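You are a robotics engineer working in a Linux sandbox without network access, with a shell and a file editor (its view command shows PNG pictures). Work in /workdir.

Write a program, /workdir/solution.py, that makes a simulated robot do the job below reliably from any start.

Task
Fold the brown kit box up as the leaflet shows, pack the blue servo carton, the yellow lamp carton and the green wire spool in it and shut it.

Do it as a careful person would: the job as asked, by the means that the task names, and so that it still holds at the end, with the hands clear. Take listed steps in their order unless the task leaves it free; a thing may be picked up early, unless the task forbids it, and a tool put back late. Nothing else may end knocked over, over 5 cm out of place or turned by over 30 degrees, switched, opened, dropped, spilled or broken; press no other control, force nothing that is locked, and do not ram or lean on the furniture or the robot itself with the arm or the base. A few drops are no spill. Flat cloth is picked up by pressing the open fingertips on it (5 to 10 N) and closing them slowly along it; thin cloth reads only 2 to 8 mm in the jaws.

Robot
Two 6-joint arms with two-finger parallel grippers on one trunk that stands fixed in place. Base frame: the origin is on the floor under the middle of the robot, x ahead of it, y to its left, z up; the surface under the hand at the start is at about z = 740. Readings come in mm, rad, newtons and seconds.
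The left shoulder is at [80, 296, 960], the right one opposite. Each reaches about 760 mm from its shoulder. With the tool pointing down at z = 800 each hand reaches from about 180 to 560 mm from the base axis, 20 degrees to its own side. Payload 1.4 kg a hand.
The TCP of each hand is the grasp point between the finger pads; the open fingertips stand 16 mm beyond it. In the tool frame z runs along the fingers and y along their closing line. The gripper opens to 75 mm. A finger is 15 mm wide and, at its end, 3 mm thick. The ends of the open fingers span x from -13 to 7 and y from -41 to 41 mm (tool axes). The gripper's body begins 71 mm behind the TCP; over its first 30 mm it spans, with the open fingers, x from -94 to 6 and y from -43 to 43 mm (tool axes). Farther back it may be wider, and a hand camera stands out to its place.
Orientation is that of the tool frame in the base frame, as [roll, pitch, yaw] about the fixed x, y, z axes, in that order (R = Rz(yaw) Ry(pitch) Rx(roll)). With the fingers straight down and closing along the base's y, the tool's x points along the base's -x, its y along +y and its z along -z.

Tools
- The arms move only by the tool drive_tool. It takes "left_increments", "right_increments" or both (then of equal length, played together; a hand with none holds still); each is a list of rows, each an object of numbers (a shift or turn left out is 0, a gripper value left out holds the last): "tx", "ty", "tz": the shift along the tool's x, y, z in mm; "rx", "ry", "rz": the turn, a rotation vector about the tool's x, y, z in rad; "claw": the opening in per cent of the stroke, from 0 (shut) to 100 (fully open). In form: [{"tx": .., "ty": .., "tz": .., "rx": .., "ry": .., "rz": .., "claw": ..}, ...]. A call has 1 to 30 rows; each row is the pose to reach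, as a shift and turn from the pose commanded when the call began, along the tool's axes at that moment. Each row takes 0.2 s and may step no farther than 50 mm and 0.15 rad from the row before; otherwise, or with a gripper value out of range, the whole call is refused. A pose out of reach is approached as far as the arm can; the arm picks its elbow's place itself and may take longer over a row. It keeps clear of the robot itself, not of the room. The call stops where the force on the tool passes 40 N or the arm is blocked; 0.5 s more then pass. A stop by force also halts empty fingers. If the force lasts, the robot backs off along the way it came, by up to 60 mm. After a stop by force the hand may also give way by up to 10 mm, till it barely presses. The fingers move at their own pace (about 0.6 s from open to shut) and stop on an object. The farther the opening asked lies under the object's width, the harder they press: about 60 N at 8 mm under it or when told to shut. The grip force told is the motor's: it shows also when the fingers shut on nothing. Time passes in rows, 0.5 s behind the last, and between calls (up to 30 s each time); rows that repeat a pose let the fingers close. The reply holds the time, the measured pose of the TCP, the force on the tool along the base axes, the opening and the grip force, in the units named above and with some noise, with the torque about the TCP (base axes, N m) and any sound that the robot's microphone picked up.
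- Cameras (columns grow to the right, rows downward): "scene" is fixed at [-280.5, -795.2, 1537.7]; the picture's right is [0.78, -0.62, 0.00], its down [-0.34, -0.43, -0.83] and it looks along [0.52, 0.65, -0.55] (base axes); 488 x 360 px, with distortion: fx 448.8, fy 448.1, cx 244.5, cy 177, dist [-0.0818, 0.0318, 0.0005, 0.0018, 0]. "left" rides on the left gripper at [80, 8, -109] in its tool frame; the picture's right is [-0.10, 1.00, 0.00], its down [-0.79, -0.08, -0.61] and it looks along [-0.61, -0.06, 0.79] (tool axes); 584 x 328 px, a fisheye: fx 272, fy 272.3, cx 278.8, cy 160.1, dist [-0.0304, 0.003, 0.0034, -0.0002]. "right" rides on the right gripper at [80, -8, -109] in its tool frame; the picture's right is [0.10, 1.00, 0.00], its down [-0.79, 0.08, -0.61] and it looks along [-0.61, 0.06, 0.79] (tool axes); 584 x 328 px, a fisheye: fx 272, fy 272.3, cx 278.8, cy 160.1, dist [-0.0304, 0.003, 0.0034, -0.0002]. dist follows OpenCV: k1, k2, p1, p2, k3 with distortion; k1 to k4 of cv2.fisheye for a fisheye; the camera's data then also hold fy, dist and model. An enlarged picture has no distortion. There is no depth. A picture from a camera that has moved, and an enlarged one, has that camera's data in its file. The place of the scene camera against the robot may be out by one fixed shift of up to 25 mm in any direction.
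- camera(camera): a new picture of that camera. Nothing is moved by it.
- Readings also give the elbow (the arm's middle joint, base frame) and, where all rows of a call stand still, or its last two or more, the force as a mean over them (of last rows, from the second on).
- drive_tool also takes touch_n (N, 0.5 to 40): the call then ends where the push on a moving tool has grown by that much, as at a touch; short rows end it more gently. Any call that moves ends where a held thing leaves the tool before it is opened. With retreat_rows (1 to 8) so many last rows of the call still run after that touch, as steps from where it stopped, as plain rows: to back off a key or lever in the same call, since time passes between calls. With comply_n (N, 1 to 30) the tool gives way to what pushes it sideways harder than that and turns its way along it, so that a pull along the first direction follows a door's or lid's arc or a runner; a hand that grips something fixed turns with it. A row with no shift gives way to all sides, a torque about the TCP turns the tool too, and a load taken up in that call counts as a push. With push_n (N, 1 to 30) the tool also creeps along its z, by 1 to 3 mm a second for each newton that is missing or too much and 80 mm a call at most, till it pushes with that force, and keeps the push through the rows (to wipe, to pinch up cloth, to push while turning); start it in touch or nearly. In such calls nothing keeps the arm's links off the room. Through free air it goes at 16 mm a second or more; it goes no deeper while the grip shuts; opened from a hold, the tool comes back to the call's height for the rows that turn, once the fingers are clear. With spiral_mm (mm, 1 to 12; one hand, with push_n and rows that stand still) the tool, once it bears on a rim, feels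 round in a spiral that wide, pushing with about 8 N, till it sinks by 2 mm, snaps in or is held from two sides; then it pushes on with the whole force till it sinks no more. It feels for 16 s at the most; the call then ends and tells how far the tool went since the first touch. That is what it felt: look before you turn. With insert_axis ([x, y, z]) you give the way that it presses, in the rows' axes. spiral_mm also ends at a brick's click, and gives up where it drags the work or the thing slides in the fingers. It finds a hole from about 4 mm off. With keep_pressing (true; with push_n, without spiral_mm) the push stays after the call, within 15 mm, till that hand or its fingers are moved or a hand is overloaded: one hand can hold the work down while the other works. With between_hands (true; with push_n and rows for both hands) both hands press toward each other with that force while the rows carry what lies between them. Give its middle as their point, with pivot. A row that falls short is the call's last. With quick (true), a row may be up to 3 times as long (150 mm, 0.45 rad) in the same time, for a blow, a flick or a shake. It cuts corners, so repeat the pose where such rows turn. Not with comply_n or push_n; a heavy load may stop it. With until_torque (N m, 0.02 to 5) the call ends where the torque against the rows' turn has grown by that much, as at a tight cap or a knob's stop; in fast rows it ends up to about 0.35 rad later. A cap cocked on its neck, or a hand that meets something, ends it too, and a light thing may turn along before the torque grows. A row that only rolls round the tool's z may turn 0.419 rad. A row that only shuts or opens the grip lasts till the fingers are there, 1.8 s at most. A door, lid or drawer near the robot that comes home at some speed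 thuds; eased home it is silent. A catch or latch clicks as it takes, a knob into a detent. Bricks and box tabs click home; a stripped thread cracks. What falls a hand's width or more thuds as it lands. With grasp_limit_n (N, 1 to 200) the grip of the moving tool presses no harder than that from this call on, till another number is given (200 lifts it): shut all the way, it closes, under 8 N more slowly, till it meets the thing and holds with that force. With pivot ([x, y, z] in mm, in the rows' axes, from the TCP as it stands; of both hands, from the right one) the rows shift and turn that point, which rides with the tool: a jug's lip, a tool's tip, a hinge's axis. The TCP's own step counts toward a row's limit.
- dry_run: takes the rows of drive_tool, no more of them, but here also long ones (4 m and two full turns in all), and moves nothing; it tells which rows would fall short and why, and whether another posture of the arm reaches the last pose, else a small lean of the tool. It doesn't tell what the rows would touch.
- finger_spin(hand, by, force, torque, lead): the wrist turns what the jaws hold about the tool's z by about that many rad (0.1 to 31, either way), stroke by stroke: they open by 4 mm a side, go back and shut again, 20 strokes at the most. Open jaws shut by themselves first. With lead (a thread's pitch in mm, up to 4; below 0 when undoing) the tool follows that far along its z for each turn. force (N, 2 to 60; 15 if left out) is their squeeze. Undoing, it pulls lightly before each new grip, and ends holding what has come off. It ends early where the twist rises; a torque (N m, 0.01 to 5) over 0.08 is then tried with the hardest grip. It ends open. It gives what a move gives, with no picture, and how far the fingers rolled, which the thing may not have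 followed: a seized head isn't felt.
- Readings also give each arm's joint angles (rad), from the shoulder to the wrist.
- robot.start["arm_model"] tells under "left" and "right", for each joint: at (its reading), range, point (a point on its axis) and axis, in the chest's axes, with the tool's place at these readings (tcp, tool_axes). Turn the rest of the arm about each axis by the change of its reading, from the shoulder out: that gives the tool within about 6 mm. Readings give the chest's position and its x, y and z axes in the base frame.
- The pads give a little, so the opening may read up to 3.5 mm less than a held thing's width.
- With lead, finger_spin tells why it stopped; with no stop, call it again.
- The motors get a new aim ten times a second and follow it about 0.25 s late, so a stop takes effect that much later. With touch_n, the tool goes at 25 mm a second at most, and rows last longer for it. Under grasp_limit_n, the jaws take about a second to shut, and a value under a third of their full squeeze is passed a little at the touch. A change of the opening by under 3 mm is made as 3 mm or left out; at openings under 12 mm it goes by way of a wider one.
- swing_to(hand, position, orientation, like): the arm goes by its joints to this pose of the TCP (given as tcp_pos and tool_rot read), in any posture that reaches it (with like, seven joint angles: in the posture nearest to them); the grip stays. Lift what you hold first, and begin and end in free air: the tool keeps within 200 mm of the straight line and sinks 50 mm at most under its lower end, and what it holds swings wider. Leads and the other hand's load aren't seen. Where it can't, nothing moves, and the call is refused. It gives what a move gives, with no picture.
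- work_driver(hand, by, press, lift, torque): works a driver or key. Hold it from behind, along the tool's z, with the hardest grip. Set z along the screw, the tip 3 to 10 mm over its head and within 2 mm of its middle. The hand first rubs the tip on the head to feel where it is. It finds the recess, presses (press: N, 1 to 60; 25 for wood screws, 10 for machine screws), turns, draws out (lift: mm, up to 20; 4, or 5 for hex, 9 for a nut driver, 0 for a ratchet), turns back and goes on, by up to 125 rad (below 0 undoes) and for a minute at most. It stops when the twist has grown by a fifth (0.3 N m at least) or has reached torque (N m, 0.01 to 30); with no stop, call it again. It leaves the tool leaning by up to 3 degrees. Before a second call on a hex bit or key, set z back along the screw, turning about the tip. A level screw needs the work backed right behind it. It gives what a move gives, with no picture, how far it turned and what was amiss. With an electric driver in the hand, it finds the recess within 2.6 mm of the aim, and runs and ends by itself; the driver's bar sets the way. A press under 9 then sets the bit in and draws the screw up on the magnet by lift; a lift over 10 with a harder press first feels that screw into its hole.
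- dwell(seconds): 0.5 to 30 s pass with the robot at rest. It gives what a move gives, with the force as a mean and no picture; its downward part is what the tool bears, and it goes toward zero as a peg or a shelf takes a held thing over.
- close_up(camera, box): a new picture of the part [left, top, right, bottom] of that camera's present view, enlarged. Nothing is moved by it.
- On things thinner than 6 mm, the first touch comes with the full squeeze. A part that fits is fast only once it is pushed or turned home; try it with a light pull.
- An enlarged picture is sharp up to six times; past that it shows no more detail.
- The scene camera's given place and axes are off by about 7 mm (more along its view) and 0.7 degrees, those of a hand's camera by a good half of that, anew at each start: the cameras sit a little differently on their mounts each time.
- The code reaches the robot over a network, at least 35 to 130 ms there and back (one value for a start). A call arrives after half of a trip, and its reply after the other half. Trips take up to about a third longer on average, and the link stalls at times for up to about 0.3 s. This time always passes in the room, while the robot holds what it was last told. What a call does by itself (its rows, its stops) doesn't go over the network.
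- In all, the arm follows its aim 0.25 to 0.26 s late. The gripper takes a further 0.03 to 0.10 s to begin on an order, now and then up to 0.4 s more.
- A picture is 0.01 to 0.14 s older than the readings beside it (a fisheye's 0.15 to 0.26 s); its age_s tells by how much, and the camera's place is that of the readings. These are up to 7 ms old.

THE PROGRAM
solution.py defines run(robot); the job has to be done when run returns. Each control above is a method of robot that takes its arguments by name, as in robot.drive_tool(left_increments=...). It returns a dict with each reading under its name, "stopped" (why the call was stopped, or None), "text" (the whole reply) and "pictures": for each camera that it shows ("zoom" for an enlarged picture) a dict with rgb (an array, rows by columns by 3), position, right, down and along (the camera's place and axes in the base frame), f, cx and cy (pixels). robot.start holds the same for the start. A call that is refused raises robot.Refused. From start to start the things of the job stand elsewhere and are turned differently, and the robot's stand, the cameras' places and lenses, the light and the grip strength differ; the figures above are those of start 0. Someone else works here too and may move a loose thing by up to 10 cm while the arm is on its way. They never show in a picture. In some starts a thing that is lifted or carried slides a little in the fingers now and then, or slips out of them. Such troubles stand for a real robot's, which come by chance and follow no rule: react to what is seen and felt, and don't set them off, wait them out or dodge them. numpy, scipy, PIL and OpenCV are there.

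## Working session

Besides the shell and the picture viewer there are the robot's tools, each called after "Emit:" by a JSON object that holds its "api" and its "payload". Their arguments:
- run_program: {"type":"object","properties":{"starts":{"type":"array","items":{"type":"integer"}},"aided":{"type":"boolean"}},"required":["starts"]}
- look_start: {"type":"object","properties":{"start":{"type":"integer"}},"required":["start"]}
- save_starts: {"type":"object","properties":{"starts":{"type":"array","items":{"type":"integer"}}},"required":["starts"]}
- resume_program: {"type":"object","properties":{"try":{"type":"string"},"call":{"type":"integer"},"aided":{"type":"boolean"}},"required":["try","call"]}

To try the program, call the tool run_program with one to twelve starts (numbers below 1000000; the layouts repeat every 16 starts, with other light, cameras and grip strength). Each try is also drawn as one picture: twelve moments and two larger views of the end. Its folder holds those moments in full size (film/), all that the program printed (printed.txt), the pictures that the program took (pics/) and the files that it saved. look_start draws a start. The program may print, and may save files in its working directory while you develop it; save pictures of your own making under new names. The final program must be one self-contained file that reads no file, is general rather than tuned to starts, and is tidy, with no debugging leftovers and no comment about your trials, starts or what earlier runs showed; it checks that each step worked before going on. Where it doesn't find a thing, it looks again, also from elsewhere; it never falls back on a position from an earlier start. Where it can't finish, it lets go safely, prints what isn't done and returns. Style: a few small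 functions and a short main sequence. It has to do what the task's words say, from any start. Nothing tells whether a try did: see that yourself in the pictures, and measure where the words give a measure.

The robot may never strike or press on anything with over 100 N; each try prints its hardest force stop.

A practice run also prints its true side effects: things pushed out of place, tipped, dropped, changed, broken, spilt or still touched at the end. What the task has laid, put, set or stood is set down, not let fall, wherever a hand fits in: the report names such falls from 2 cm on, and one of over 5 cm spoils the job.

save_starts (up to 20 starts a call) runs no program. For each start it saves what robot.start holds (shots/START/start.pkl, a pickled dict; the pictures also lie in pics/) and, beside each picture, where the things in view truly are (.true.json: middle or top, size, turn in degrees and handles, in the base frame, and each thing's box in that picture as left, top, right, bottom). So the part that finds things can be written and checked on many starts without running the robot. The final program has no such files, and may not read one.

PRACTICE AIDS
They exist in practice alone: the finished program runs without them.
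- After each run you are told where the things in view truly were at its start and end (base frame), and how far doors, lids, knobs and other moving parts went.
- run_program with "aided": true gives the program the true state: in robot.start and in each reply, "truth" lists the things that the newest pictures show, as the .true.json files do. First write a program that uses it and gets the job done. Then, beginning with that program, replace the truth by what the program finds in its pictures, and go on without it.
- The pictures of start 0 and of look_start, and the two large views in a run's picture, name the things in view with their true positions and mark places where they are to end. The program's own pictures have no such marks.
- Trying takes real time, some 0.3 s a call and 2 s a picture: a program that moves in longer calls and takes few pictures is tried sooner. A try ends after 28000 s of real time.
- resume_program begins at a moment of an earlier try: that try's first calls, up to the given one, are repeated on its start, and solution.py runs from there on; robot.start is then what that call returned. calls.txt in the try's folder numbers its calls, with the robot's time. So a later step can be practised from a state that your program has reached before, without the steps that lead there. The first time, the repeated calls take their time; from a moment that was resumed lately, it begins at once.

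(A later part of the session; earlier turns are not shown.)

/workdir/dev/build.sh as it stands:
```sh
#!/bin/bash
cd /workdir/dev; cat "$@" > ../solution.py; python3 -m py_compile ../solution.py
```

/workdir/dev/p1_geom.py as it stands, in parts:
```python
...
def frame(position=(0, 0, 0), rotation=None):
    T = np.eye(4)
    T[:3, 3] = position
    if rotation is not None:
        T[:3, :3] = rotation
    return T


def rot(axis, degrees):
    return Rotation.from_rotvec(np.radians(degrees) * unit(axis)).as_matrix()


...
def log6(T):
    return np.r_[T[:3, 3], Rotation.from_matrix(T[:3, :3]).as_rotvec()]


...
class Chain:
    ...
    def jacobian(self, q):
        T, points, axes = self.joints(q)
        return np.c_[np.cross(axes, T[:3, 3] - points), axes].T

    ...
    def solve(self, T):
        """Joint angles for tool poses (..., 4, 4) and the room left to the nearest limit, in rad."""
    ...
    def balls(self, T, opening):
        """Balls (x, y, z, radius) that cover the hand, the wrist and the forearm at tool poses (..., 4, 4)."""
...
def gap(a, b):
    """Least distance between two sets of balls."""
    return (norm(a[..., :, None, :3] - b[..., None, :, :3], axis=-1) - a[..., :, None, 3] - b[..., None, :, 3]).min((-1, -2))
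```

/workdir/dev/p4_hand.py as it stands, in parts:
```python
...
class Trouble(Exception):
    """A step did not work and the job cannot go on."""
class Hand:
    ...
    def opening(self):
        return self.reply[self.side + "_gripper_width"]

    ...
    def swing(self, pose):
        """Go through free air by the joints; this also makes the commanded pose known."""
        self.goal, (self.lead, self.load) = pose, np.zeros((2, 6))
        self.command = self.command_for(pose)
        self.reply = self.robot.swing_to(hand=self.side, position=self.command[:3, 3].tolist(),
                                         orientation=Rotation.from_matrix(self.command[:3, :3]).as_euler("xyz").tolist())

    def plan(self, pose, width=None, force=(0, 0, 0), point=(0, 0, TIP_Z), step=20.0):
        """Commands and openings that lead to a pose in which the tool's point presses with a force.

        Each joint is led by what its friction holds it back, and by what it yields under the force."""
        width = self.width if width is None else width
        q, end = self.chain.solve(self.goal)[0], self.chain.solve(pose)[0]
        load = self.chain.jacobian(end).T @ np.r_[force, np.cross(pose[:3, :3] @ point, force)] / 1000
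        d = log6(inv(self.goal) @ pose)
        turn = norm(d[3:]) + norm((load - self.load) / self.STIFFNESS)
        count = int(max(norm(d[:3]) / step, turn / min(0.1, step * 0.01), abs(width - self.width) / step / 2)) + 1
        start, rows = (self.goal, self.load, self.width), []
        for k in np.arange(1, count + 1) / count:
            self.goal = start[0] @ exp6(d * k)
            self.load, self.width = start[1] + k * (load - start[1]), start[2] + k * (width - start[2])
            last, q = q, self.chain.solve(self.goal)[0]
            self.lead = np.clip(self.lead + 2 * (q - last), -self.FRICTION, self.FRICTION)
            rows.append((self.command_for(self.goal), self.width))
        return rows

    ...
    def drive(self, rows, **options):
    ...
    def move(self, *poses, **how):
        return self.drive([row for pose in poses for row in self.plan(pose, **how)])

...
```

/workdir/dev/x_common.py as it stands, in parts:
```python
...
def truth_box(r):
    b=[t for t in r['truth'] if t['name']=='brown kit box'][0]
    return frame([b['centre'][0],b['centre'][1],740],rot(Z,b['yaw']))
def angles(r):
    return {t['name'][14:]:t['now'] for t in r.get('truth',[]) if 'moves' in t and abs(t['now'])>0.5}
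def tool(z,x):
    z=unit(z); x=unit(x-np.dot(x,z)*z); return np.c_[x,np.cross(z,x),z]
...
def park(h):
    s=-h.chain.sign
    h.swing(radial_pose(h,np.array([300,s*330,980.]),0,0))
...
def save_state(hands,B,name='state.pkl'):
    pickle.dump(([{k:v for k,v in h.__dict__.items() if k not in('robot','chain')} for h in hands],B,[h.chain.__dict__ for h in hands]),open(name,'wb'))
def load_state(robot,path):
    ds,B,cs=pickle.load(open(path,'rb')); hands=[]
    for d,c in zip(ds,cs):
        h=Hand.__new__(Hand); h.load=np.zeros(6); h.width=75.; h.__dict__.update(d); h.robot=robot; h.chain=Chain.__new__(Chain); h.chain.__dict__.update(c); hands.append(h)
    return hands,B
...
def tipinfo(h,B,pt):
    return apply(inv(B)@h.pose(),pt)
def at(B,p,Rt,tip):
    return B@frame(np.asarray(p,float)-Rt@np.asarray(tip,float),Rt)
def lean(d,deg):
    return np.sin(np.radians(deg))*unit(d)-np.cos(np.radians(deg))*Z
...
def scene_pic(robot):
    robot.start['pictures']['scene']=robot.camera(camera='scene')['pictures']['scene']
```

Emit:
{"api": "resume_program", "payload": {"try": "018_start2", "call": 77, "aided": true}}

```text
start 2: the program ran to its end; ended at 183 s after 61 calls; force stops 1, the hardest at 40 N; side effects: none; picture: runs/019_start2/film.png
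truly, at the start (base frame, mm): brown kit box middle [414.0, -106.0, 741.0], turned -162.0 degrees; blue servo carton middle [397.0, 198.0, 751.0], turned -97.0 degrees; brown kit box inside top [414.0, -108.0, 743.0], turned -162.0 degrees; yellow lamp carton middle [583.0, 174.0, 750.0], turned 151.0 degrees; green wire spool middle [484.0, 276.0, 751.0], turned 77.0 degrees; brown kit box right front ear middle [271.0, -38.0, 741.0], turned to -0.0 degrees (shut 90.0, open 0.0); brown kit box right side middle [303.0, -141.0, 741.0], turned to 0.0 degrees (shut 90.0, open 0.0); brown kit box front wall middle [382.0, -5.0, 741.0], turned to -0.0 degrees (shut 90.0, open 0.0); brown kit box wall top middle [374.0, 21.0, 741.0], turned to -0.0 degrees (shut 90.0, open 0.0); brown kit box inner wall middle [366.0, 47.0, 741.0], turned to 0.0 degrees (shut 90.0, open 0.0); brown kit box right back ear middle [335.0, -241.0, 741.0], turned to 0.0 degrees (shut 90.0, open 0.0); brown kit box back wall middle [446.0, -207.0, 741.0], turned to -0.0 degrees (shut 90.0, open 0.0); brown kit box left front ear middle [492.0, 31.0, 741.0], turned to -0.0 degrees (shut 90.0, open 0.0); brown kit box left side middle [524.0, -71.0, 741.0], turned to 0.0 degrees (shut 90.0, open 0.0); brown kit box right lid wing middle [376.0, -338.0, 741.0], turned to 0.0 degrees (shut 90.0, open 0.0); brown kit box left back ear middle [556.0, -172.0, 741.0], turned to 0.0 degrees (shut 90.0, open 0.0)
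truly, at the end (base frame, mm): brown kit box middle [397.0, -119.0, 742.0], turned -163.0 degrees; blue servo carton middle [397.0, 198.0, 751.0], turned -97.0 degrees; brown kit box inside top [398.0, -120.0, 743.0], turned -163.0 degrees; yellow lamp carton middle [583.0, 174.0, 750.0], turned 151.0 degrees; green wire spool middle [484.0, 276.0, 751.0], turned 77.0 degrees; brown kit box right side middle [287.0, -153.0, 746.0], turned to 11.9 degrees (shut 90.0, open 0.0); brown kit box right front ear middle [256.0, -50.0, 746.0], turned to -0.0 degrees (shut 90.0, open 0.0); brown kit box right back ear middle [318.0, -253.0, 746.0], turned to 0.0 degrees (shut 90.0, open 0.0); brown kit box front wall middle [366.0, -18.0, 742.0], turned to 0.1 degrees (shut 90.0, open 0.0); brown kit box back wall middle [428.0, -220.0, 741.0], turned to -0.0 degrees (shut 90.0, open 0.0); brown kit box wall top middle [358.0, 9.0, 742.0], turned to -0.0 degrees (shut 90.0, open 0.0); brown kit box inner wall middle [350.0, 34.0, 742.0], turned to -0.0 degrees (shut 90.0, open 0.0); brown kit box right lid wing middle [358.0, -350.0, 742.0], turned to 0.0 degrees (shut 90.0, open 0.0); brown kit box left side middle [507.0, -85.0, 747.0], turned to 12.7 degrees (shut 90.0, open 0.0); brown kit box lid middle [458.0, -316.0, 741.0], turned to 0.0 degrees (shut 90.0, open 0.0); brown kit box left front ear middle [476.0, 18.0, 747.0], turned to -0.0 degrees (shut 90.0, open 0.0)
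truly, parts that move: brown kit box right front ear turns from 90 (shut) to 0 (open) degrees: -0 at the start, -0 to -0 on the way, -0 at the end; brown kit box right side turns from 90 (shut) to 0 (open) degrees: 0 at the start, 0 to 37 on the way, 11.9 at the end; brown kit box front wall turns from 90 (shut) to 0 (open) degrees: -0 at the start, -0 to 0.3 on the way, 0.1 at the end; brown kit box wall top turns from 90 (shut) to 0 (open) degrees: -0 at the start, -0 to -0 on the way, -0 at the end; brown kit box inner wall turns from 90 (shut) to 0 (open) degrees: 0 at the start, 0 to 0 on the way, -0 at the end; brown kit box right back ear turns from 90 (shut) to 0 (open) degrees: 0 at the start, 0 to 0.1 on the way, 0 at the end; brown kit box back wall turns from 90 (shut) to 0 (open) degrees: -0 at the start, -0 to 0.1 on the way, -0 at the end; brown kit box left front ear turns from 90 (shut) to 0 (open) degrees: -0 at the start, -0 to -0 on the way, -0 at the end
rest [66.5 -1.2] w 74.9 0.1 14.2  10.5 | sq [71. -1.] w 66.3 5.9 11.0  12.9 | lift [84.6  1.4] w 45.2 3.5 6.5  23.9 | 
rest [81.3 -1.4] w 73.9 0.0 12.5  11.9 | sq [85.4 -1.1] w 44.6 7.6 12.8  11.9 | lift [77.2  1.7] w 43.6 9.8 10.6  34.5 | 
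rest [75.7 -0.9] w 52.1 0.0 12.8  12.6 | sq [76.8 -0.9] w 44.9 9.2 12.7  12.6 | lift [77.5  1.9] w 43.2 9.2 11.5  34.9 | 
rest [76.  -0.7] w 53.1 0.0 12.2  13.8 | sq [77.4 -0.6] w 44.2 10.0 12.4  14.1 | lift [77.2  1.6] w 43.9 9.5 11.8  36.0 | 
rest [76.  -0.9] w 51.8 0.1 12.7  14.1 | sq [76.7 -0.8] w 44.9 10.0 13.4  14.1 | lift [76.5  1.4] w 44.2 7.0 11.6  36.2 | 

w20 [76.2  9.5] w 27.7 0.1 1.0  12.4 | w0 [83. 10.] w 15.5 0.0 -1.5  12.4 | over [85.8  4.8] w 0.0 40.4 3.0  10.9 | back [74.6  9.4] w 30.0 0.0 -0.4  12.4 | up [ 76.3 108. ] w 30.0 0.1 -0.1  12.4 | 
rest [69.4  2.9] w 74.9 0.3 13.9  10.4 | sq [70.5  2.6] w 67.7 10.5 14.7  10.6 | lift [76.4  2.7] w 56.8 3.4 12.0  36.0 | 
rest [76.4  3.2] w 74.9 0.1 16.1  14.9 | sq [78.4  2.6] w 62.4 0.0 16.6  14.9 | lift [86.9  3. ] w 43.9 12.9 12.8  36.7 | 
rest [84.7  3.1] w 70.6 0.2 18.9  13.8 | sq [86.1  2.8] w 57.8 0.1 17.8  13.7 | lift [89.1  3.2] w 43.9 6.8 13.1  28.6 | 
rest [86.2  3.1] w 65.7 0.1 20.2  13.7 | sq [87.4  2.8] w 52.5 0.0 19.3  13.4 | lift [89.1  2.8] w 44.6 8.0 12.0  34.7 | 
rest [87.7  3.1] w 60.1 0.0 19.0  13.8 | sq [88.6  2.8] w 45.2 6.5 17.3  13.8 | lift [90.1  3.1] w 44.2 11.2 12.8  37.0 | 

w20 [78.2 10. ] w 27.1 0.0 0.0  11.9 | w0 [83.6 10.6] w 14.9 0.1 -0.3  11.9 | over [85.3  3.7] w 0.0 0.1 1.1  11.9 | back [75.9 10.1] w 30.4 0.0 -1.8  11.9 | up [ 75.4 109.9] w 30.4 0.1 -0.7  11.9 | 
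{'right side': 11.9, 'left side': 12.7}
{'right side': 11.9, 'left side': 12.7}
```

```bash
cd /workdir/dev; cat >> x_common.py <<'EOF'
def check(h,T,op,o):
    g=gap(h.chain.balls(T,op),o.chain.balls(o.goal,o.width)); room=h.chain.solve(T)[1]
    if g<5 or room<0.02: raise Trouble(f'gap {g} room {room}')
    return T
def brief(h): 
    r=h.reply; return f"F{np.round(r[h.side+'_force']).astype(int)} w{h.opening():.0f} {(r['stopped'] or '')[:30]}"
EOF
cat > x6.py <<'EOF'
def main(robot):
    (L,R),B=load_state(robot,'/workdir/runs/010_start2/state.pkl'); scene_pic(robot)
    t0=truth_box(robot.dwell(seconds=.5))
    park(R)
    for s in (1,-1):
        name='right side' if s>0 else 'left side'
        Rl=tool(lean([0.1*s,1,0],42),-Y); ph=np.array([-35*s,-50,3.])
        T=at(B,ph+[0,0,70],Rl,[6,0,16]); L.move(T,width=0) if s<0 else L.swing(T)
        L.move(at(B,ph+[0,0,8],Rl,[6,0,16]),width=0); L.move(at(B,ph,Rl,[6,0,16]),force=-16*Z,point=[6,0,16],step=10)
        print('hold',tipinfo(L,B,[6,0,16]),brief(L))
        Bs=B@frame(rotation=rot(Z,0 if s>0 else 180)); w=60; psi=15 if s>0 else 30; Y0=50*s
        R0=tool(lean(-s*Y,psi),s*Y*(1 if s>0 else -1)); sg=np.sign(R0[:,1]@X); cx=5 if s>0 else -9
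        tip=np.array([cx,sg*w/2,16]); Rt=rot(Y,6)@R0
        P=lambda x,z: check(R,at(Bs,[x,Y0,z],Rt,tip),w,L)
        out=Bs[:3,0]
        def show(tag): print(tag,tipinfo(R,Bs,tip),brief(R),angles(R.reply).get(name),end=' | ')
        R.swing(P(146,90)); R.move(P(146,10),width=w)
        R.move(P(146,0),force=-2*Z,point=tip,step=6); show('down')
        R.move(P(139.5,0),force=-2*Z-8*out,point=tip,step=6); show('push')
        arc=lambda t:P(91.5+48*np.cos(np.radians(t)),48*np.sin(np.radians(t)))
        for ths,H in (((10,20,30),8),((40,50),5),((60,70),3),((80,90),2)):
            R.drive([r for t in ths for r in R.plan(arc(t),force=-H*out+1.5*Z,point=tip)]); show(ths[-1])
        R.move(P(110,60)); show('away')
        R.move(frame([0,0,60])@R.goal); L.move(frame([0,0,70])@L.goal); print(); park(R)
        B=B@inv(t0)@truth_box(R.reply); print('moved',log6(inv(t0)@truth_box(R.reply))); t0=truth_box(R.reply)
    save_state([L,R],B)
EOF
./build.sh p1_geom.py p2_cam.py p3_tmp.py p4_hand.py x_common.py x6.py
```

```text
(no output)
```

Emit:
{"api": "resume_program", "payload": {"try": "010_start2", "call": 43, "aided": true}}

```text
start 2: the program crashed; ended at 69 s after 21 calls; force stops 0; side effects: kit box is still touched; picture: runs/020_start2/film.png
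truly, at the start (base frame, mm): brown kit box middle [414.0, -106.0, 741.0], turned -162.0 degrees; blue servo carton middle [397.0, 198.0, 751.0], turned -97.0 degrees; brown kit box inside top [414.0, -108.0, 743.0], turned -162.0 degrees; yellow lamp carton middle [583.0, 174.0, 750.0], turned 151.0 degrees; green wire spool middle [484.0, 276.0, 751.0], turned 77.0 degrees; brown kit box right front ear middle [271.0, -38.0, 741.0], turned to -0.0 degrees (shut 90.0, open 0.0); brown kit box right side middle [303.0, -141.0, 741.0], turned to 0.0 degrees (shut 90.0, open 0.0); brown kit box front wall middle [382.0, -5.0, 741.0], turned to -0.0 degrees (shut 90.0, open 0.0); brown kit box wall top middle [374.0, 21.0, 741.0], turned to -0.0 degrees (shut 90.0, open 0.0); brown kit box inner wall middle [366.0, 47.0, 741.0], turned to 0.0 degrees (shut 90.0, open 0.0); brown kit box right back ear middle [335.0, -241.0, 741.0], turned to 0.0 degrees (shut 90.0, open 0.0); brown kit box back wall middle [446.0, -207.0, 741.0], turned to -0.0 degrees (shut 90.0, open 0.0); brown kit box left front ear middle [492.0, 31.0, 741.0], turned to -0.0 degrees (shut 90.0, open 0.0); brown kit box left side middle [524.0, -71.0, 741.0], turned to 0.0 degrees (shut 90.0, open 0.0); brown kit box right lid wing middle [376.0, -338.0, 741.0], turned to 0.0 degrees (shut 90.0, open 0.0); brown kit box left back ear middle [556.0, -172.0, 741.0], turned to 0.0 degrees (shut 90.0, open 0.0)
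truly, at the end (base frame, mm): brown kit box middle [419.0, -100.0, 741.0], turned -158.0 degrees; blue servo carton middle [397.0, 198.0, 751.0], turned -97.0 degrees; brown kit box inside top [419.0, -102.0, 743.0], turned -158.0 degrees; yellow lamp carton middle [583.0, 174.0, 750.0], turned 151.0 degrees; green wire spool middle [484.0, 276.0, 751.0], turned 77.0 degrees; brown kit box front wall middle [380.0, -2.0, 742.0], turned to 0.1 degrees (shut 90.0, open 0.0); brown kit box wall top middle [369.0, 24.0, 742.0], turned to -0.0 degrees (shut 90.0, open 0.0); brown kit box right front ear middle [272.0, -43.0, 742.0], turned to 0.1 degrees (shut 90.0, open 0.0); brown kit box inner wall middle [360.0, 49.0, 742.0], turned to -0.0 degrees (shut 90.0, open 0.0); brown kit box right side middle [311.0, -143.0, 741.0], turned to 0.0 degrees (shut 90.0, open 0.0); brown kit box left front ear middle [486.0, 42.0, 742.0], turned to 0.0 degrees (shut 90.0, open 0.0); brown kit box left side middle [526.0, -57.0, 742.0], turned to 0.1 degrees (shut 90.0, open 0.0); brown kit box back wall middle [458.0, -198.0, 742.0], turned to 0.1 degrees (shut 90.0, open 0.0); brown kit box right back ear middle [350.0, -240.0, 742.0], turned to 0.1 degrees (shut 90.0, open 0.0); brown kit box left back ear middle [565.0, -155.0, 742.0], turned to 0.0 degrees (shut 90.0, open 0.0); brown kit box right lid wing middle [398.0, -334.0, 742.0], turned to 0.0 degrees (shut 90.0, open 0.0)
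truly, parts that move: brown kit box right front ear turns from 90 (shut) to 0 (open) degrees: -0 at the start, -0 to 0.1 on the way, 0.1 at the end; brown kit box right side turns from 90 (shut) to 0 (open) degrees: 0 at the start, 0 to 0 on the way, 0 at the end; brown kit box front wall turns from 90 (shut) to 0 (open) degrees: -0 at the start, -0 to 0.1 on the way, 0.1 at the end; brown kit box wall top turns from 90 (shut) to 0 (open) degrees: -0 at the start, -0 to -0 on the way, -0 at the end; brown kit box inner wall turns from 90 (shut) to 0 (open) degrees: 0 at the start, 0 to 0 on the way, -0 at the end; brown kit box right back ear turns from 90 (shut) to 0 (open) degrees: 0 at the start, 0 to 0.1 on the way, 0.1 at the end; brown kit box back wall turns from 90 (shut) to 0 (open) degrees: -0 at the start, -0 to 0.1 on the way, 0.1 at the end; brown kit box left front ear turns from 90 (shut) to 0 (open) degrees: -0 at the start, -0 to -0 on the way, 0 at the end
hold [-33.2 -55.2   3.4] F[ 0  1 18] w0 
down [148.2  50.3   1.5] F[-1  0  7] w60  None | push [135.8  56.2   1.4] F[-10  -5   2] w61  None | 30 [46.3 48.6 54.3] F[-3  0  1] w60  None | 50 [64.9 47.9 53.3] F[-3 -1 -1] w60  None | 70 [73.  49.1 54.3] F[-2 -1  0] w60  None | 90 [67.5 49.1 54.4] F[0 0 0] w60  None | away [109.8  49.5  60.6] F[ 3  1 -1] w60  None | 
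moved [-6.6 -4.2  0.   0.   0.   0.1]
hold [ 36.5 -54.9   4.7] F[-3  5 24] w0 
Traceback (most recent call last):
  File "solution.py", line 445, in run
    try: main(robot)
         ~~~~^^^^^^^
  File "solution.py", line 501, in main
    R.swing(P(146,90)); R.move(P(146,10),width=w)
            ~^^^^^^^^
  File "solution.py", line 498, in <lambda>
    P=lambda x,z: check(R,at(Bs,[x,Y0,z],Rt,tip),w,L)
                  ~~~~~^^^^^^^^^^^^^^^^^^^^^^^^^^^^^^
  File "solution.py", line 481, in check
    if g<5 or room<0.02: raise Trouble(f'gap {g} room {room}')
                         ^^^^^^^^^^^^^^^^^^^^^^^^^^^^^^^^^^^^^
<run_path>.Trouble: gap 118.93393523945795 room -0.31020289063957773
```

```bash
cd /workdir/dev; cat > x5.py <<'EOF'
def main(robot):
    (L,R),B=load_state(robot,'/workdir/runs/010_start2/state.pkl'); scene_pic(robot)
    t0=truth_box(robot.dwell(seconds=.5))
    for s,h,psi,Y0 in ((-1,R,15,0),(1,L,25,-30)):
        M=frame(rotation=rot(Z,0 if s>0 else 180)); name='right side' if s>0 else 'left side'
        R0=tool(lean(Y,psi),-Y); sg=np.sign(R0[:,1]@X); cx=5 
        if s<0: R0=tool(lean(Y,psi),Y); sg=np.sign(R0[:,1]@X); cx=-8
        tipf=lambda w: np.array([cx,-sg*(w/2+1.5),16])
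        def pose(xin,z,alpha,w): return at(Bs,[xin,Y0,z],rot(Y,-alpha)@R0,tipf(w))
        Bs=B@M; print([h.chain.solve(pose(67,3,a,75)) for a in (-2,32)])
        if s>0: park(R)
        h.swing(pose(67,90,-2,75))
        def show(tag):
            print(tag,tipinfo(h,Bs,tipf(h.opening()))[[0,2]],h.reply[h.side+'_gripper_force'],brief(h),angles(h.reply).get(name),end=' | ')
        for k in range(4):
            Bs=B@inv(t0)@truth_box(h.reply)@M
            th=np.radians(angles(h.reply).get(name,0)); xin=max(91.5+48*np.cos(th)+1.5*np.sin(th)-72.5,55); P=-(20 if k==0 else 16)*Z
            h.move(pose(xin,12,-2.3,75),width=75,step=10); h.move(pose(xin,3,-2.3,75),step=10)
            h.move(pose(xin,3,-2.3,75),force=P,point=tipf(50 if k==0 else 70),step=12); show('rest')
            h.width=0
            h.drive(h.plan(pose(xin,3,-2.3,71),force=P,point=tipf(55 if k==0 else 70))*2,grasp_limit_n=13 if k==0 else 7); show('sq')
            w=h.opening()
            if th>.75:
                for i in range(3): h.move(pose(xin+5*i,3,0,h.opening()-10),force=P*.7,point=tipf(h.opening())); show('tog')
                break
            h.drive(h.plan(pose(xin,3,32,w-8),force=P,point=tipf(w),step=10)); show('lift'); print()
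            h.move(pose(xin,12,20,75),width=75)
        print()
        h.move(pose(80,10,5,20),width=20); show('w20')
        h.move(pose(88,10,5,4),width=0); show('w0')
        h.move(pose(87,10,22,4),force=-4*Z); show('over')
        h.move(pose(88.5,10,0,4),width=30); show('back')
        h.move(frame([0,0,100])@h.goal); show('up'); print()
        B=B@inv(t0)@truth_box(h.reply); t0=truth_box(h.reply)
    save_state([L,R],B)
EOF
./build.sh p1_geom.py p2_cam.py p3_tmp.py p4_hand.py x_common.py x5.py
```

```text
(no output)
```

Emit:
{"api": "resume_program", "payload": {"try": "010_start2", "call": 43, "aided": true}}

```text
start 2: the program crashed; ended at 124 s after 55 calls; force stops 1, the hardest at 40 N; side effects: kit box is still touched; picture: runs/021_start2/film.png
truly, at the start (base frame, mm): brown kit box middle [414.0, -106.0, 741.0], turned -162.0 degrees; blue servo carton middle [397.0, 198.0, 751.0], turned -97.0 degrees; brown kit box inside top [414.0, -108.0, 743.0], turned -162.0 degrees; yellow lamp carton middle [583.0, 174.0, 750.0], turned 151.0 degrees; green wire spool middle [484.0, 276.0, 751.0], turned 77.0 degrees; brown kit box right front ear middle [271.0, -38.0, 741.0], turned to -0.0 degrees (shut 90.0, open 0.0); brown kit box right side middle [303.0, -141.0, 741.0], turned to 0.0 degrees (shut 90.0, open 0.0); brown kit box front wall middle [382.0, -5.0, 741.0], turned to -0.0 degrees (shut 90.0, open 0.0); brown kit box wall top middle [374.0, 21.0, 741.0], turned to -0.0 degrees (shut 90.0, open 0.0); brown kit box inner wall middle [366.0, 47.0, 741.0], turned to 0.0 degrees (shut 90.0, open 0.0); brown kit box right back ear middle [335.0, -241.0, 741.0], turned to 0.0 degrees (shut 90.0, open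 0.0); brown kit box back wall middle [446.0, -207.0, 741.0], turned to -0.0 degrees (shut 90.0, open 0.0); brown kit box left front ear middle [492.0, 31.0, 741.0], turned to -0.0 degrees (shut 90.0, open 0.0); brown kit box left side middle [524.0, -71.0, 741.0], turned to 0.0 degrees (shut 90.0, open 0.0); brown kit box right lid wing middle [376.0, -338.0, 741.0], turned to 0.0 degrees (shut 90.0, open 0.0); brown kit box left back ear middle [556.0, -172.0, 741.0], turned to 0.0 degrees (shut 90.0, open 0.0)
truly, at the end (base frame, mm): brown kit box middle [413.0, -113.0, 741.0], turned -164.0 degrees; blue servo carton middle [397.0, 198.0, 751.0], turned -97.0 degrees; brown kit box inside top [414.0, -114.0, 743.0], turned -164.0 degrees; yellow lamp carton middle [583.0, 174.0, 750.0], turned 151.0 degrees; green wire spool middle [484.0, 276.0, 751.0], turned 77.0 degrees; brown kit box right side middle [304.0, -145.0, 751.0], turned to 23.5 degrees (shut 90.0, open 0.0); brown kit box right front ear middle [274.0, -41.0, 751.0], turned to 0.3 degrees (shut 90.0, open 0.0); brown kit box front wall middle [384.0, -11.0, 742.0], turned to 0.2 degrees (shut 90.0, open 0.0); brown kit box wall top middle [376.0, 15.0, 742.0], turned to -0.0 degrees (shut 90.0, open 0.0); brown kit box right back ear middle [334.0, -245.0, 751.0], turned to 0.4 degrees (shut 90.0, open 0.0); brown kit box inner wall middle [368.0, 41.0, 742.0], turned to -0.0 degrees (shut 90.0, open 0.0); brown kit box back wall middle [443.0, -214.0, 741.0], turned to -0.0 degrees (shut 90.0, open 0.0); brown kit box left side middle [524.0, -80.0, 743.0], turned to 2.4 degrees (shut 90.0, open 0.0); brown kit box left front ear middle [494.0, 23.0, 742.0], turned to -0.0 degrees (shut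 90.0, open 0.0); brown kit box right lid wing middle [371.0, -343.0, 742.0], turned to 0.1 degrees (shut 90.0, open 0.0); brown kit box left back ear middle [554.0, -181.0, 743.0], turned to 0.3 degrees (shut 90.0, open 0.0)
truly, parts that move: brown kit box right front ear turns from 90 (shut) to 0 (open) degrees: -0 at the start, -0 to 0.3 on the way, 0.3 at the end; brown kit box right side turns from 90 (shut) to 0 (open) degrees: 0 at the start, 0 to 41.2 on the way, 23.5 at the end; brown kit box front wall turns from 90 (shut) to 0 (open) degrees: -0 at the start, -0 to 0.2 on the way, 0.2 at the end; brown kit box wall top turns from 90 (shut) to 0 (open) degrees: -0 at the start, -0 to -0 on the way, -0 at the end; brown kit box inner wall turns from 90 (shut) to 0 (open) degrees: 0 at the start, 0 to 0 on the way, -0 at the end; brown kit box right back ear turns from 90 (shut) to 0 (open) degrees: 0 at the start, 0 to 0.5 on the way, 0.4 at the end; brown kit box back wall turns from 90 (shut) to 0 (open) degrees: -0 at the start, -0 to 0.2 on the way, -0 at the end; brown kit box left front ear turns from 90 (shut) to 0 (open) degrees: -0 at the start, -0 to -0 on the way, -0 at the end
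one | sq [68.4  0.9] 10.5 F[ 1  0 17] w72  0.8 | lift [69.8  3.6] 0.1 F[ 0  0 17] w42  1.5 | 
rest [67.9  1.3] 0.0 F[ 2  1 15] w75  1.6 | sq [70.   1.5] 8.3 F[ 0  0 14] w71  2.1 | lift [70.9  3.5] 0.0 F[ 1 -1 14] w39  2.2 | 
rest [68.5  1.1] 0.0 F[-3 -1 17] w75  2.2 | sq [70.6  1.5] 8.0 F[ 4  1 14] w71  2.4 | lift [72.4  3.6] 0.2 F[ 1  1 10] w27  2.0 | 
rest [67.6  1.1] 0.2 F[-2 -1 16] w75  2.0 | sq [70.4  1.4] 6.5 F[ 2  0 13] w71  2.5 | lift [72.2  3.5] 0.0 F[ 0  1 13] w41  2.4 | 

w20 [63.1  8.3] 0.1 F[2 1 0] w54  2.4 | w0 [71.1  7.4] 0.0 F[-3  0  1] w39  2.4 | over [76.2  3.6] 0.1 F[ 2 -1  4] w12  2.4 | back [74.3  8.4] 0.1 F[-3 -1  0] w30  2.4 | up [ 74.4 108.6] 0.0 F[-4 -2 -1] w30  2.4 | 
[(array([ 1.1,  0.8,  1.6,  0.3,  1.5, -0.2]), np.float64(0.5651839973430248)), (array([ 0.9,  1. ,  1.3,  0.6,  0.9, -0.2]), np.float64(0.39490627182861215))]
rest [69.6  4.8] 0.0 F[ 1 -1 20] w75  None | sq [70.5  4.7] 0.0 F[ 2 -2  2] w67 stopped in row 2 (left hand):  0.6 | lift [80.   4.4] 0.0 F[ 0 -1 17] w5  1.3 | 
rest [69.5  5.2] 0.1 F[-1  1 20] w75  1.3 | sq [70.3  5.2] 13.1 F[-2  1 20] w67  2.0 | lift [77.3  3.8] 0.0 F[ 0  1 16] w21  8.8 | 
rest [69.3  5.4] 0.1 F[ 1 -1 20] w75  8.8 | sq [69.3  4. ] 11.2 F[ 0  0 20] w69  8.9 | lift [84.6  4.4] 13.3 F[-1  0 17] w44  41.2 | 
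Traceback (most recent call last):
  File "solution.py", line 445, in run
    try: main(robot)
         ~~~~^^^^^^^
  File "solution.py", line 503, in main
    h.move(pose(xin,3,-2.3,75),force=P,point=tipf(50 if k==0 else 70),step=12); show('rest')
    ~~~~~~^^^^^^^^^^^^^^^^^^^^^^^^^^^^^^^^^^^^^^^^^^^^^^^^^^^^^^^^^^^^^^^^^^^^
  File "solution.py", line 375, in move
    return self.drive([row for pose in poses for row in self.plan(pose, **how)])
           ~~~~~~~~~~^^^^^^^^^^^^^^^^^^^^^^^^^^^^^^^^^^^^^^^^^^^^^^^^^^^^^^^^^^^
  File "solution.py", line 367, in drive
    self.reply = self.robot.drive_tool(**self.increments(rows[k:k + 30]), **options)
                 ~~~~~~~~~~~~~~~~~~~~~^^^^^^^^^^^^^^^^^^^^^^^^^^^^^^^^^^^^^^^^^^^^^^
Refused: row 1 steps farther than a row can; nothing moved
```

```bash
cd /workdir/dev; cat > p3_box.py <<'EOF'


# ---------------------------------------------------------------- the box

CARD = 3.0


def strip(*half):
    """A panel that is symmetric about the blank's long axis, from its right half."""
    return [*half, *[(-x, y) for x, y in half[::-1]]]


# Name: parent, a point on the crease, the way from the crease into the flat panel, outline. The box frame lies
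# under the middle of the base, with x toward the right side and y toward the lid.
PANELS = {
    "base": (None, (0, 0), (1, 0), strip((91.5, -81.5), (91.5, 81.5))),
    "front wall": ("base", (0, -81.5), (0, -1), strip((92.2, -129.5), (92.2, -81.5))),
    "wall top": ("front wall", (0, -129.5), (0, -1), strip((88.6, -136.4), (89, -129.5))),
    "inner wall": ("wall top", (0, -136.4), (0, -1),
                   strip((33, -182.1), (35, -185.2), (65, -185.2), (67, -182.1), (85.9, -182.1), (88.6, -136.4))),
    "back wall": ("base", (0, 81.5), (0, 1), strip((91.4, 81.5), (91.4, 130))),
    "lid": ("back wall", (0, 130), (0, 1), strip((87.4, 130), (87.4, 282.8))),
    "lid flap": ("lid", (0, 282.8), (0, 1), strip((82, 282.8), (70.4, 322.7))),
}
for word, s in (("right", 1), ("left", -1)):
    for name, parent, crease, way, outline in (
            ("side", "base", (91.5, 0), (1, 0), [(91.5, -78.4), (139.5, -78.4), (139.5, 78.4), (91.5, 78.4)]),
            ("front ear", word + " side", (116, -78.4), (0, -1),
             [(95.1, -137.8), (127.6, -137.8), (137.6, -117.7), (137.6, -78.4), (95.1, -78.4)]),
            ("back ear", word + " side", (116, 78.4), (0, 1),
             [(94.8, 78.4), (137.5, 78.4), (137.5, 114.1), (127.4, 134.2), (94.8, 134.2)]),
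            ("lid wing", "lid", (87.4, 220), (1, 0), [(87.4, 136.1), (95.3, 138.5), (103.7, 144.2), (112.4, 154.4), (120.4, 167.4),
                                                      (126.8, 180.8), (126.8, 260.8), (87.4, 276.2)])):
        PANELS[f"{word} {name}"] = (parent, (s * crease[0], crease[1]), (s * way[0], way[1]), [(s * x, y) for x, y in outline[::s]])


def crease_frame(name):
    """A panel's frame in the flat blank: x from its crease into it, y along the crease, z out of its inner face."""
    _, point, way, _ = PANELS[name]
    return frame((*point, CARD / 2), np.c_[(*way, 0), np.cross(Z, (*way, 0)), Z])


class Box:
    """Where the box stands and how far each crease is folded, in degrees."""

    def __init__(self, pose, angles=None):
        self.pose, self.angles = pose, {**dict.fromkeys(PANELS, 0.0), **(angles or {})}

    def folded(self, angles):
        return Box(self.pose, {**self.angles, **angles})

    def frame(self, name, angle=None):
        """A panel's frame in the base frame; with an angle, as if its own crease were folded that far."""
        parent = PANELS[name][0]
        flat = self.frame(parent) @ inv(crease_frame(parent)) if parent else self.pose
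        return flat @ crease_frame(name) @ frame(rotation=rot(-Y, self.angles[name] if angle is None else angle))
EOF
python3 - <<'EOF'
s=open('/workdir/dev/p4_hand.py').read()
a=s.index("        d = log6(inv(self.goal) @ pose)"); b=s.index("        start, rows =")
s=s[:a]+'''        d, give = log6(inv(self.goal) @ pose), self.chain.jacobian(end) @ ((load - self.load) / self.STIFFNESS)
        count = int(max((norm(d[:3]) + norm(give[:3])) / step, (norm(d[3:]) + norm(give[3:])) / min(0.12, step * 0.01),
                        abs(width - self.width) / 40)) + 1
'''+s[b:]
open('/workdir/dev/p4_hand.py','w').write(s)
EOF
cat > x7.py <<'EOF'
def pry(h,box,name,length,along,psi,flip,P,share,sched,tag):
    F=box.frame(name,0)@frame([0,along,-1.5])
    R0=tool(lean(Y,psi),flip*Y); sg=np.sign(R0[:,1]@X); cx=5 if R0[2,0]<0 else -8
    if psi==0: cx=-2
    tipf=lambda w: np.array([cx,-sg*(w/2+1.5),16])
    pose=lambda xin,z,alpha,w: at(F,[xin,0,z],rot(Y,-alpha)@R0,tipf(w))
    x0=length-71.5
    q=[h.chain.solve(pose(x0,3,a,75)) for a in (-2,30)]
    print(name,tag,q[0][0][[2,5]],round(min(q[0][1],q[1][1]),2),end=' ')
    if min(q[0][1],q[1][1])<0.02: print(); return
    h.swing(pose(x0,60,-2,75)); h.move(pose(x0,12,-2.3,75),width=75); h.move(pose(x0,3,-2.3,75),step=10)
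    h.move(pose(x0,3,-2.3,75),force=-P*Z,point=tipf(75)*[1,1-2*share,1])
    print('z',tipinfo(h,F,tipf(75))[2].round(1),tipinfo(h,F,tipf(75)*[1,-1,1])[2].round(1),end=' ')
    rows=[]
    for alpha,w,sh in sched:
        xin=length*np.cos(np.radians(1.4*max(alpha,0)))-(w+1.5)*np.cos(np.radians(alpha))
        rows+=h.plan(pose(max(xin,x0),3,alpha,w),width=w,force=-P*Z,point=tipf(w)*[1,1-2*sh,1],step=50)
    h.drive(rows); print(len(rows),brief(h),h.reply[h.side+'_gripper_force'],angles(h.reply).get(name),end=' ')
    h.move(h.goal,width=75,force=-3*Z); h.move(frame([0,0,70])@h.goal); print('rest',angles(h.reply).get(name))
def main(robot):
    (L,R),B=load_state(robot,'/workdir/runs/010_start2/state.pkl')
    t0=truth_box(robot.dwell(seconds=.5))
    box=lambda h: Box(B@inv(t0)@truth_box(h.reply))
    A=[(-2.3,70,.4),(-2.3,66,.3),(2,63,.1),(8,60,0),(14,57,0),(20,54,0),(26,51,0)]
    pry(R,box(R),'left side',48,0,0,-1,18,.5,A,'A')
    pry(R,box(R),'right lid wing',39.4,0,0,1,18,.5,A,'A')
    pry(R,box(R),'lid flap',39.9,0,0,-1,18,.5,A,'A')
    pry(R,box(R),'right side',48,-30,0,1,18,.5,A,'A')
    park(R)
    pry(L,box(R),'wall top',52.6,0,0,1,18,.5,A,'A');print(angles(L.reply))
EOF
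./build.sh p1_geom.py p2_cam.py p3_box.py p3_tmp.py p4_hand.py x_common.py x7.py
```

```text
(no output)
```

Emit:
{"api": "resume_program", "payload": {"try": "010_start2", "call": 43, "aided": true}}

```text
start 2: the program ran to its end; ended at 87 s after 30 calls; force stops 0; side effects: none; picture: runs/022_start2/film.png
truly, at the start (base frame, mm): brown kit box middle [414.0, -106.0, 741.0], turned -162.0 degrees; blue servo carton middle [397.0, 198.0, 751.0], turned -97.0 degrees; brown kit box inside top [414.0, -108.0, 743.0], turned -162.0 degrees; yellow lamp carton middle [583.0, 174.0, 750.0], turned 151.0 degrees; green wire spool middle [484.0, 276.0, 751.0], turned 77.0 degrees; brown kit box right front ear middle [271.0, -38.0, 741.0], turned to -0.0 degrees (shut 90.0, open 0.0); brown kit box right side middle [303.0, -141.0, 741.0], turned to 0.0 degrees (shut 90.0, open 0.0); brown kit box front wall middle [382.0, -5.0, 741.0], turned to -0.0 degrees (shut 90.0, open 0.0); brown kit box wall top middle [374.0, 21.0, 741.0], turned to -0.0 degrees (shut 90.0, open 0.0); brown kit box inner wall middle [366.0, 47.0, 741.0], turned to 0.0 degrees (shut 90.0, open 0.0); brown kit box right back ear middle [335.0, -241.0, 741.0], turned to 0.0 degrees (shut 90.0, open 0.0); brown kit box back wall middle [446.0, -207.0, 741.0], turned to -0.0 degrees (shut 90.0, open 0.0); brown kit box left front ear middle [492.0, 31.0, 741.0], turned to -0.0 degrees (shut 90.0, open 0.0); brown kit box left side middle [524.0, -71.0, 741.0], turned to 0.0 degrees (shut 90.0, open 0.0); brown kit box right lid wing middle [376.0, -338.0, 741.0], turned to 0.0 degrees (shut 90.0, open 0.0); brown kit box left back ear middle [556.0, -172.0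, 741.0], turned to 0.0 degrees (shut 90.0, open 0.0)
truly, at the end (base frame, mm): brown kit box middle [409.0, -106.0, 741.0], turned -162.0 degrees; blue servo carton middle [397.0, 198.0, 751.0], turned -97.0 degrees; brown kit box inside top [409.0, -108.0, 743.0], turned -162.0 degrees; yellow lamp carton middle [583.0, 174.0, 750.0], turned 151.0 degrees; green wire spool middle [484.0, 276.0, 751.0], turned 77.0 degrees; brown kit box right lid wing middle [372.0, -338.0, 742.0], turned to 0.3 degrees (shut 90.0, open 0.0); brown kit box right back ear middle [331.0, -242.0, 742.0], turned to 0.2 degrees (shut 90.0, open 0.0); brown kit box lid middle [472.0, -303.0, 742.0], turned to -0.0 degrees (shut 90.0, open 0.0); brown kit box back wall middle [441.0, -207.0, 742.0], turned to 0.0 degrees (shut 90.0, open 0.0); brown kit box right side middle [299.0, -141.0, 742.0], turned to 0.4 degrees (shut 90.0, open 0.0); brown kit box lid flap middle [501.0, -394.0, 742.0], turned to 0.2 degrees (shut 90.0, open 0.0); brown kit box left lid wing middle [573.0, -274.0, 742.0], turned to 0.2 degrees (shut 90.0, open 0.0); brown kit box left back ear middle [551.0, -171.0, 742.0], turned to 0.1 degrees (shut 90.0, open 0.0); brown kit box right front ear middle [266.0, -39.0, 742.0], turned to 0.2 degrees (shut 90.0, open 0.0); brown kit box inner wall middle [360.0, 46.0, 742.0], turned to -0.0 degrees (shut 90.0, open 0.0); brown kit box front wall middle [377.0, -5.0, 742.0], turned to 0.3 degrees (shut 90.0, open 0.0)
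truly, parts that move: brown kit box right front ear turns from 90 (shut) to 0 (open) degrees: -0 at the start, -0 to 0.2 on the way, 0.2 at the end; brown kit box right side turns from 90 (shut) to 0 (open) degrees: 0 at the start, 0 to 0.4 on the way, 0.4 at the end; brown kit box front wall turns from 90 (shut) to 0 (open) degrees: -0 at the start, -0 to 0.3 on the way, 0.3 at the end; brown kit box wall top turns from 90 (shut) to 0 (open) degrees: -0 at the start, -0 to -0 on the way, -0 at the end; brown kit box inner wall turns from 90 (shut) to 0 (open) degrees: 0 at the start, 0 to 0 on the way, -0 at the end; brown kit box right back ear turns from 90 (shut) to 0 (open) degrees: 0 at the start, 0 to 0.2 on the way, 0.2 at the end; brown kit box back wall turns from 90 (shut) to 0 (open) degrees: -0 at the start, -0.2 to 0.1 on the way, 0 at the end; brown kit box left front ear turns from 90 (shut) to 0 (open) degrees: -0 at the start, -0 to 0.2 on the way, 0.2 at the end
left side A [ 0.8 -1.3] 0.17 z 1.3 -1.4 11 F[ 0  0 18] w50  0.1 None rest None
right lid wing A [ 2.3 -1.9] 0.16 z 3.6 0.9 11 F[-1  0 17] w52  0.2 None rest None
lid flap A [ 1.2 -0.5] 0.37 z 1.5 -0.8 11 F[ 0  0 17] w50  0.2 None rest None
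right side A [ 2.2 -1. ] 0.31 z 4.4 1.3 11 F[ 0  0 21] w50  0.0 None rest None
wall top A [1.6 0.9] -0.31 
{}
```

```bash
cd /workdir; ls dev; wc -l dev/*.py; ls runs | tail -5
```

```text
an10.py
an11.py
an2.py
an3.py
an4.py
an5.py
an6.py
an7.py
an8.py
an9.py
build.sh
cal0.pkl
lib.py
outline.pkl
p1_geom.py
p2_cam.py
p3_box.py
p3_tmp.py
p4_hand.py
t1.py
vis0.py
x1.py
x2.py
x3.py
x4.py
x5.py
x6.py
x7.py
x_common.py
   22 dev/an10.py
   23 dev/an11.py
   20 dev/an2.py
   36 dev/an3.py
   27 dev/an4.py
   14 dev/an5.py
   55 dev/an6.py
   54 dev/an7.py
   40 dev/an8.py
   18 dev/an9.py
  285 dev/lib.py
  148 dev/p1_geom.py
  107 dev/p2_cam.py
   56 dev/p3_box.py
   30 dev/p3_tmp.py
   94 dev/p4_hand.py
   14 dev/t1.py
   92 dev/vis0.py
   23 dev/x1.py
   26 dev/x2.py
   11 dev/x3.py
   15 dev/x4.py
   35 dev/x5.py
   26 dev/x6.py
   30 dev/x7.py
  105 dev/x_common.py
 1406 total
018_start2
019_start2
020_start2
021_start2
022_start2
```

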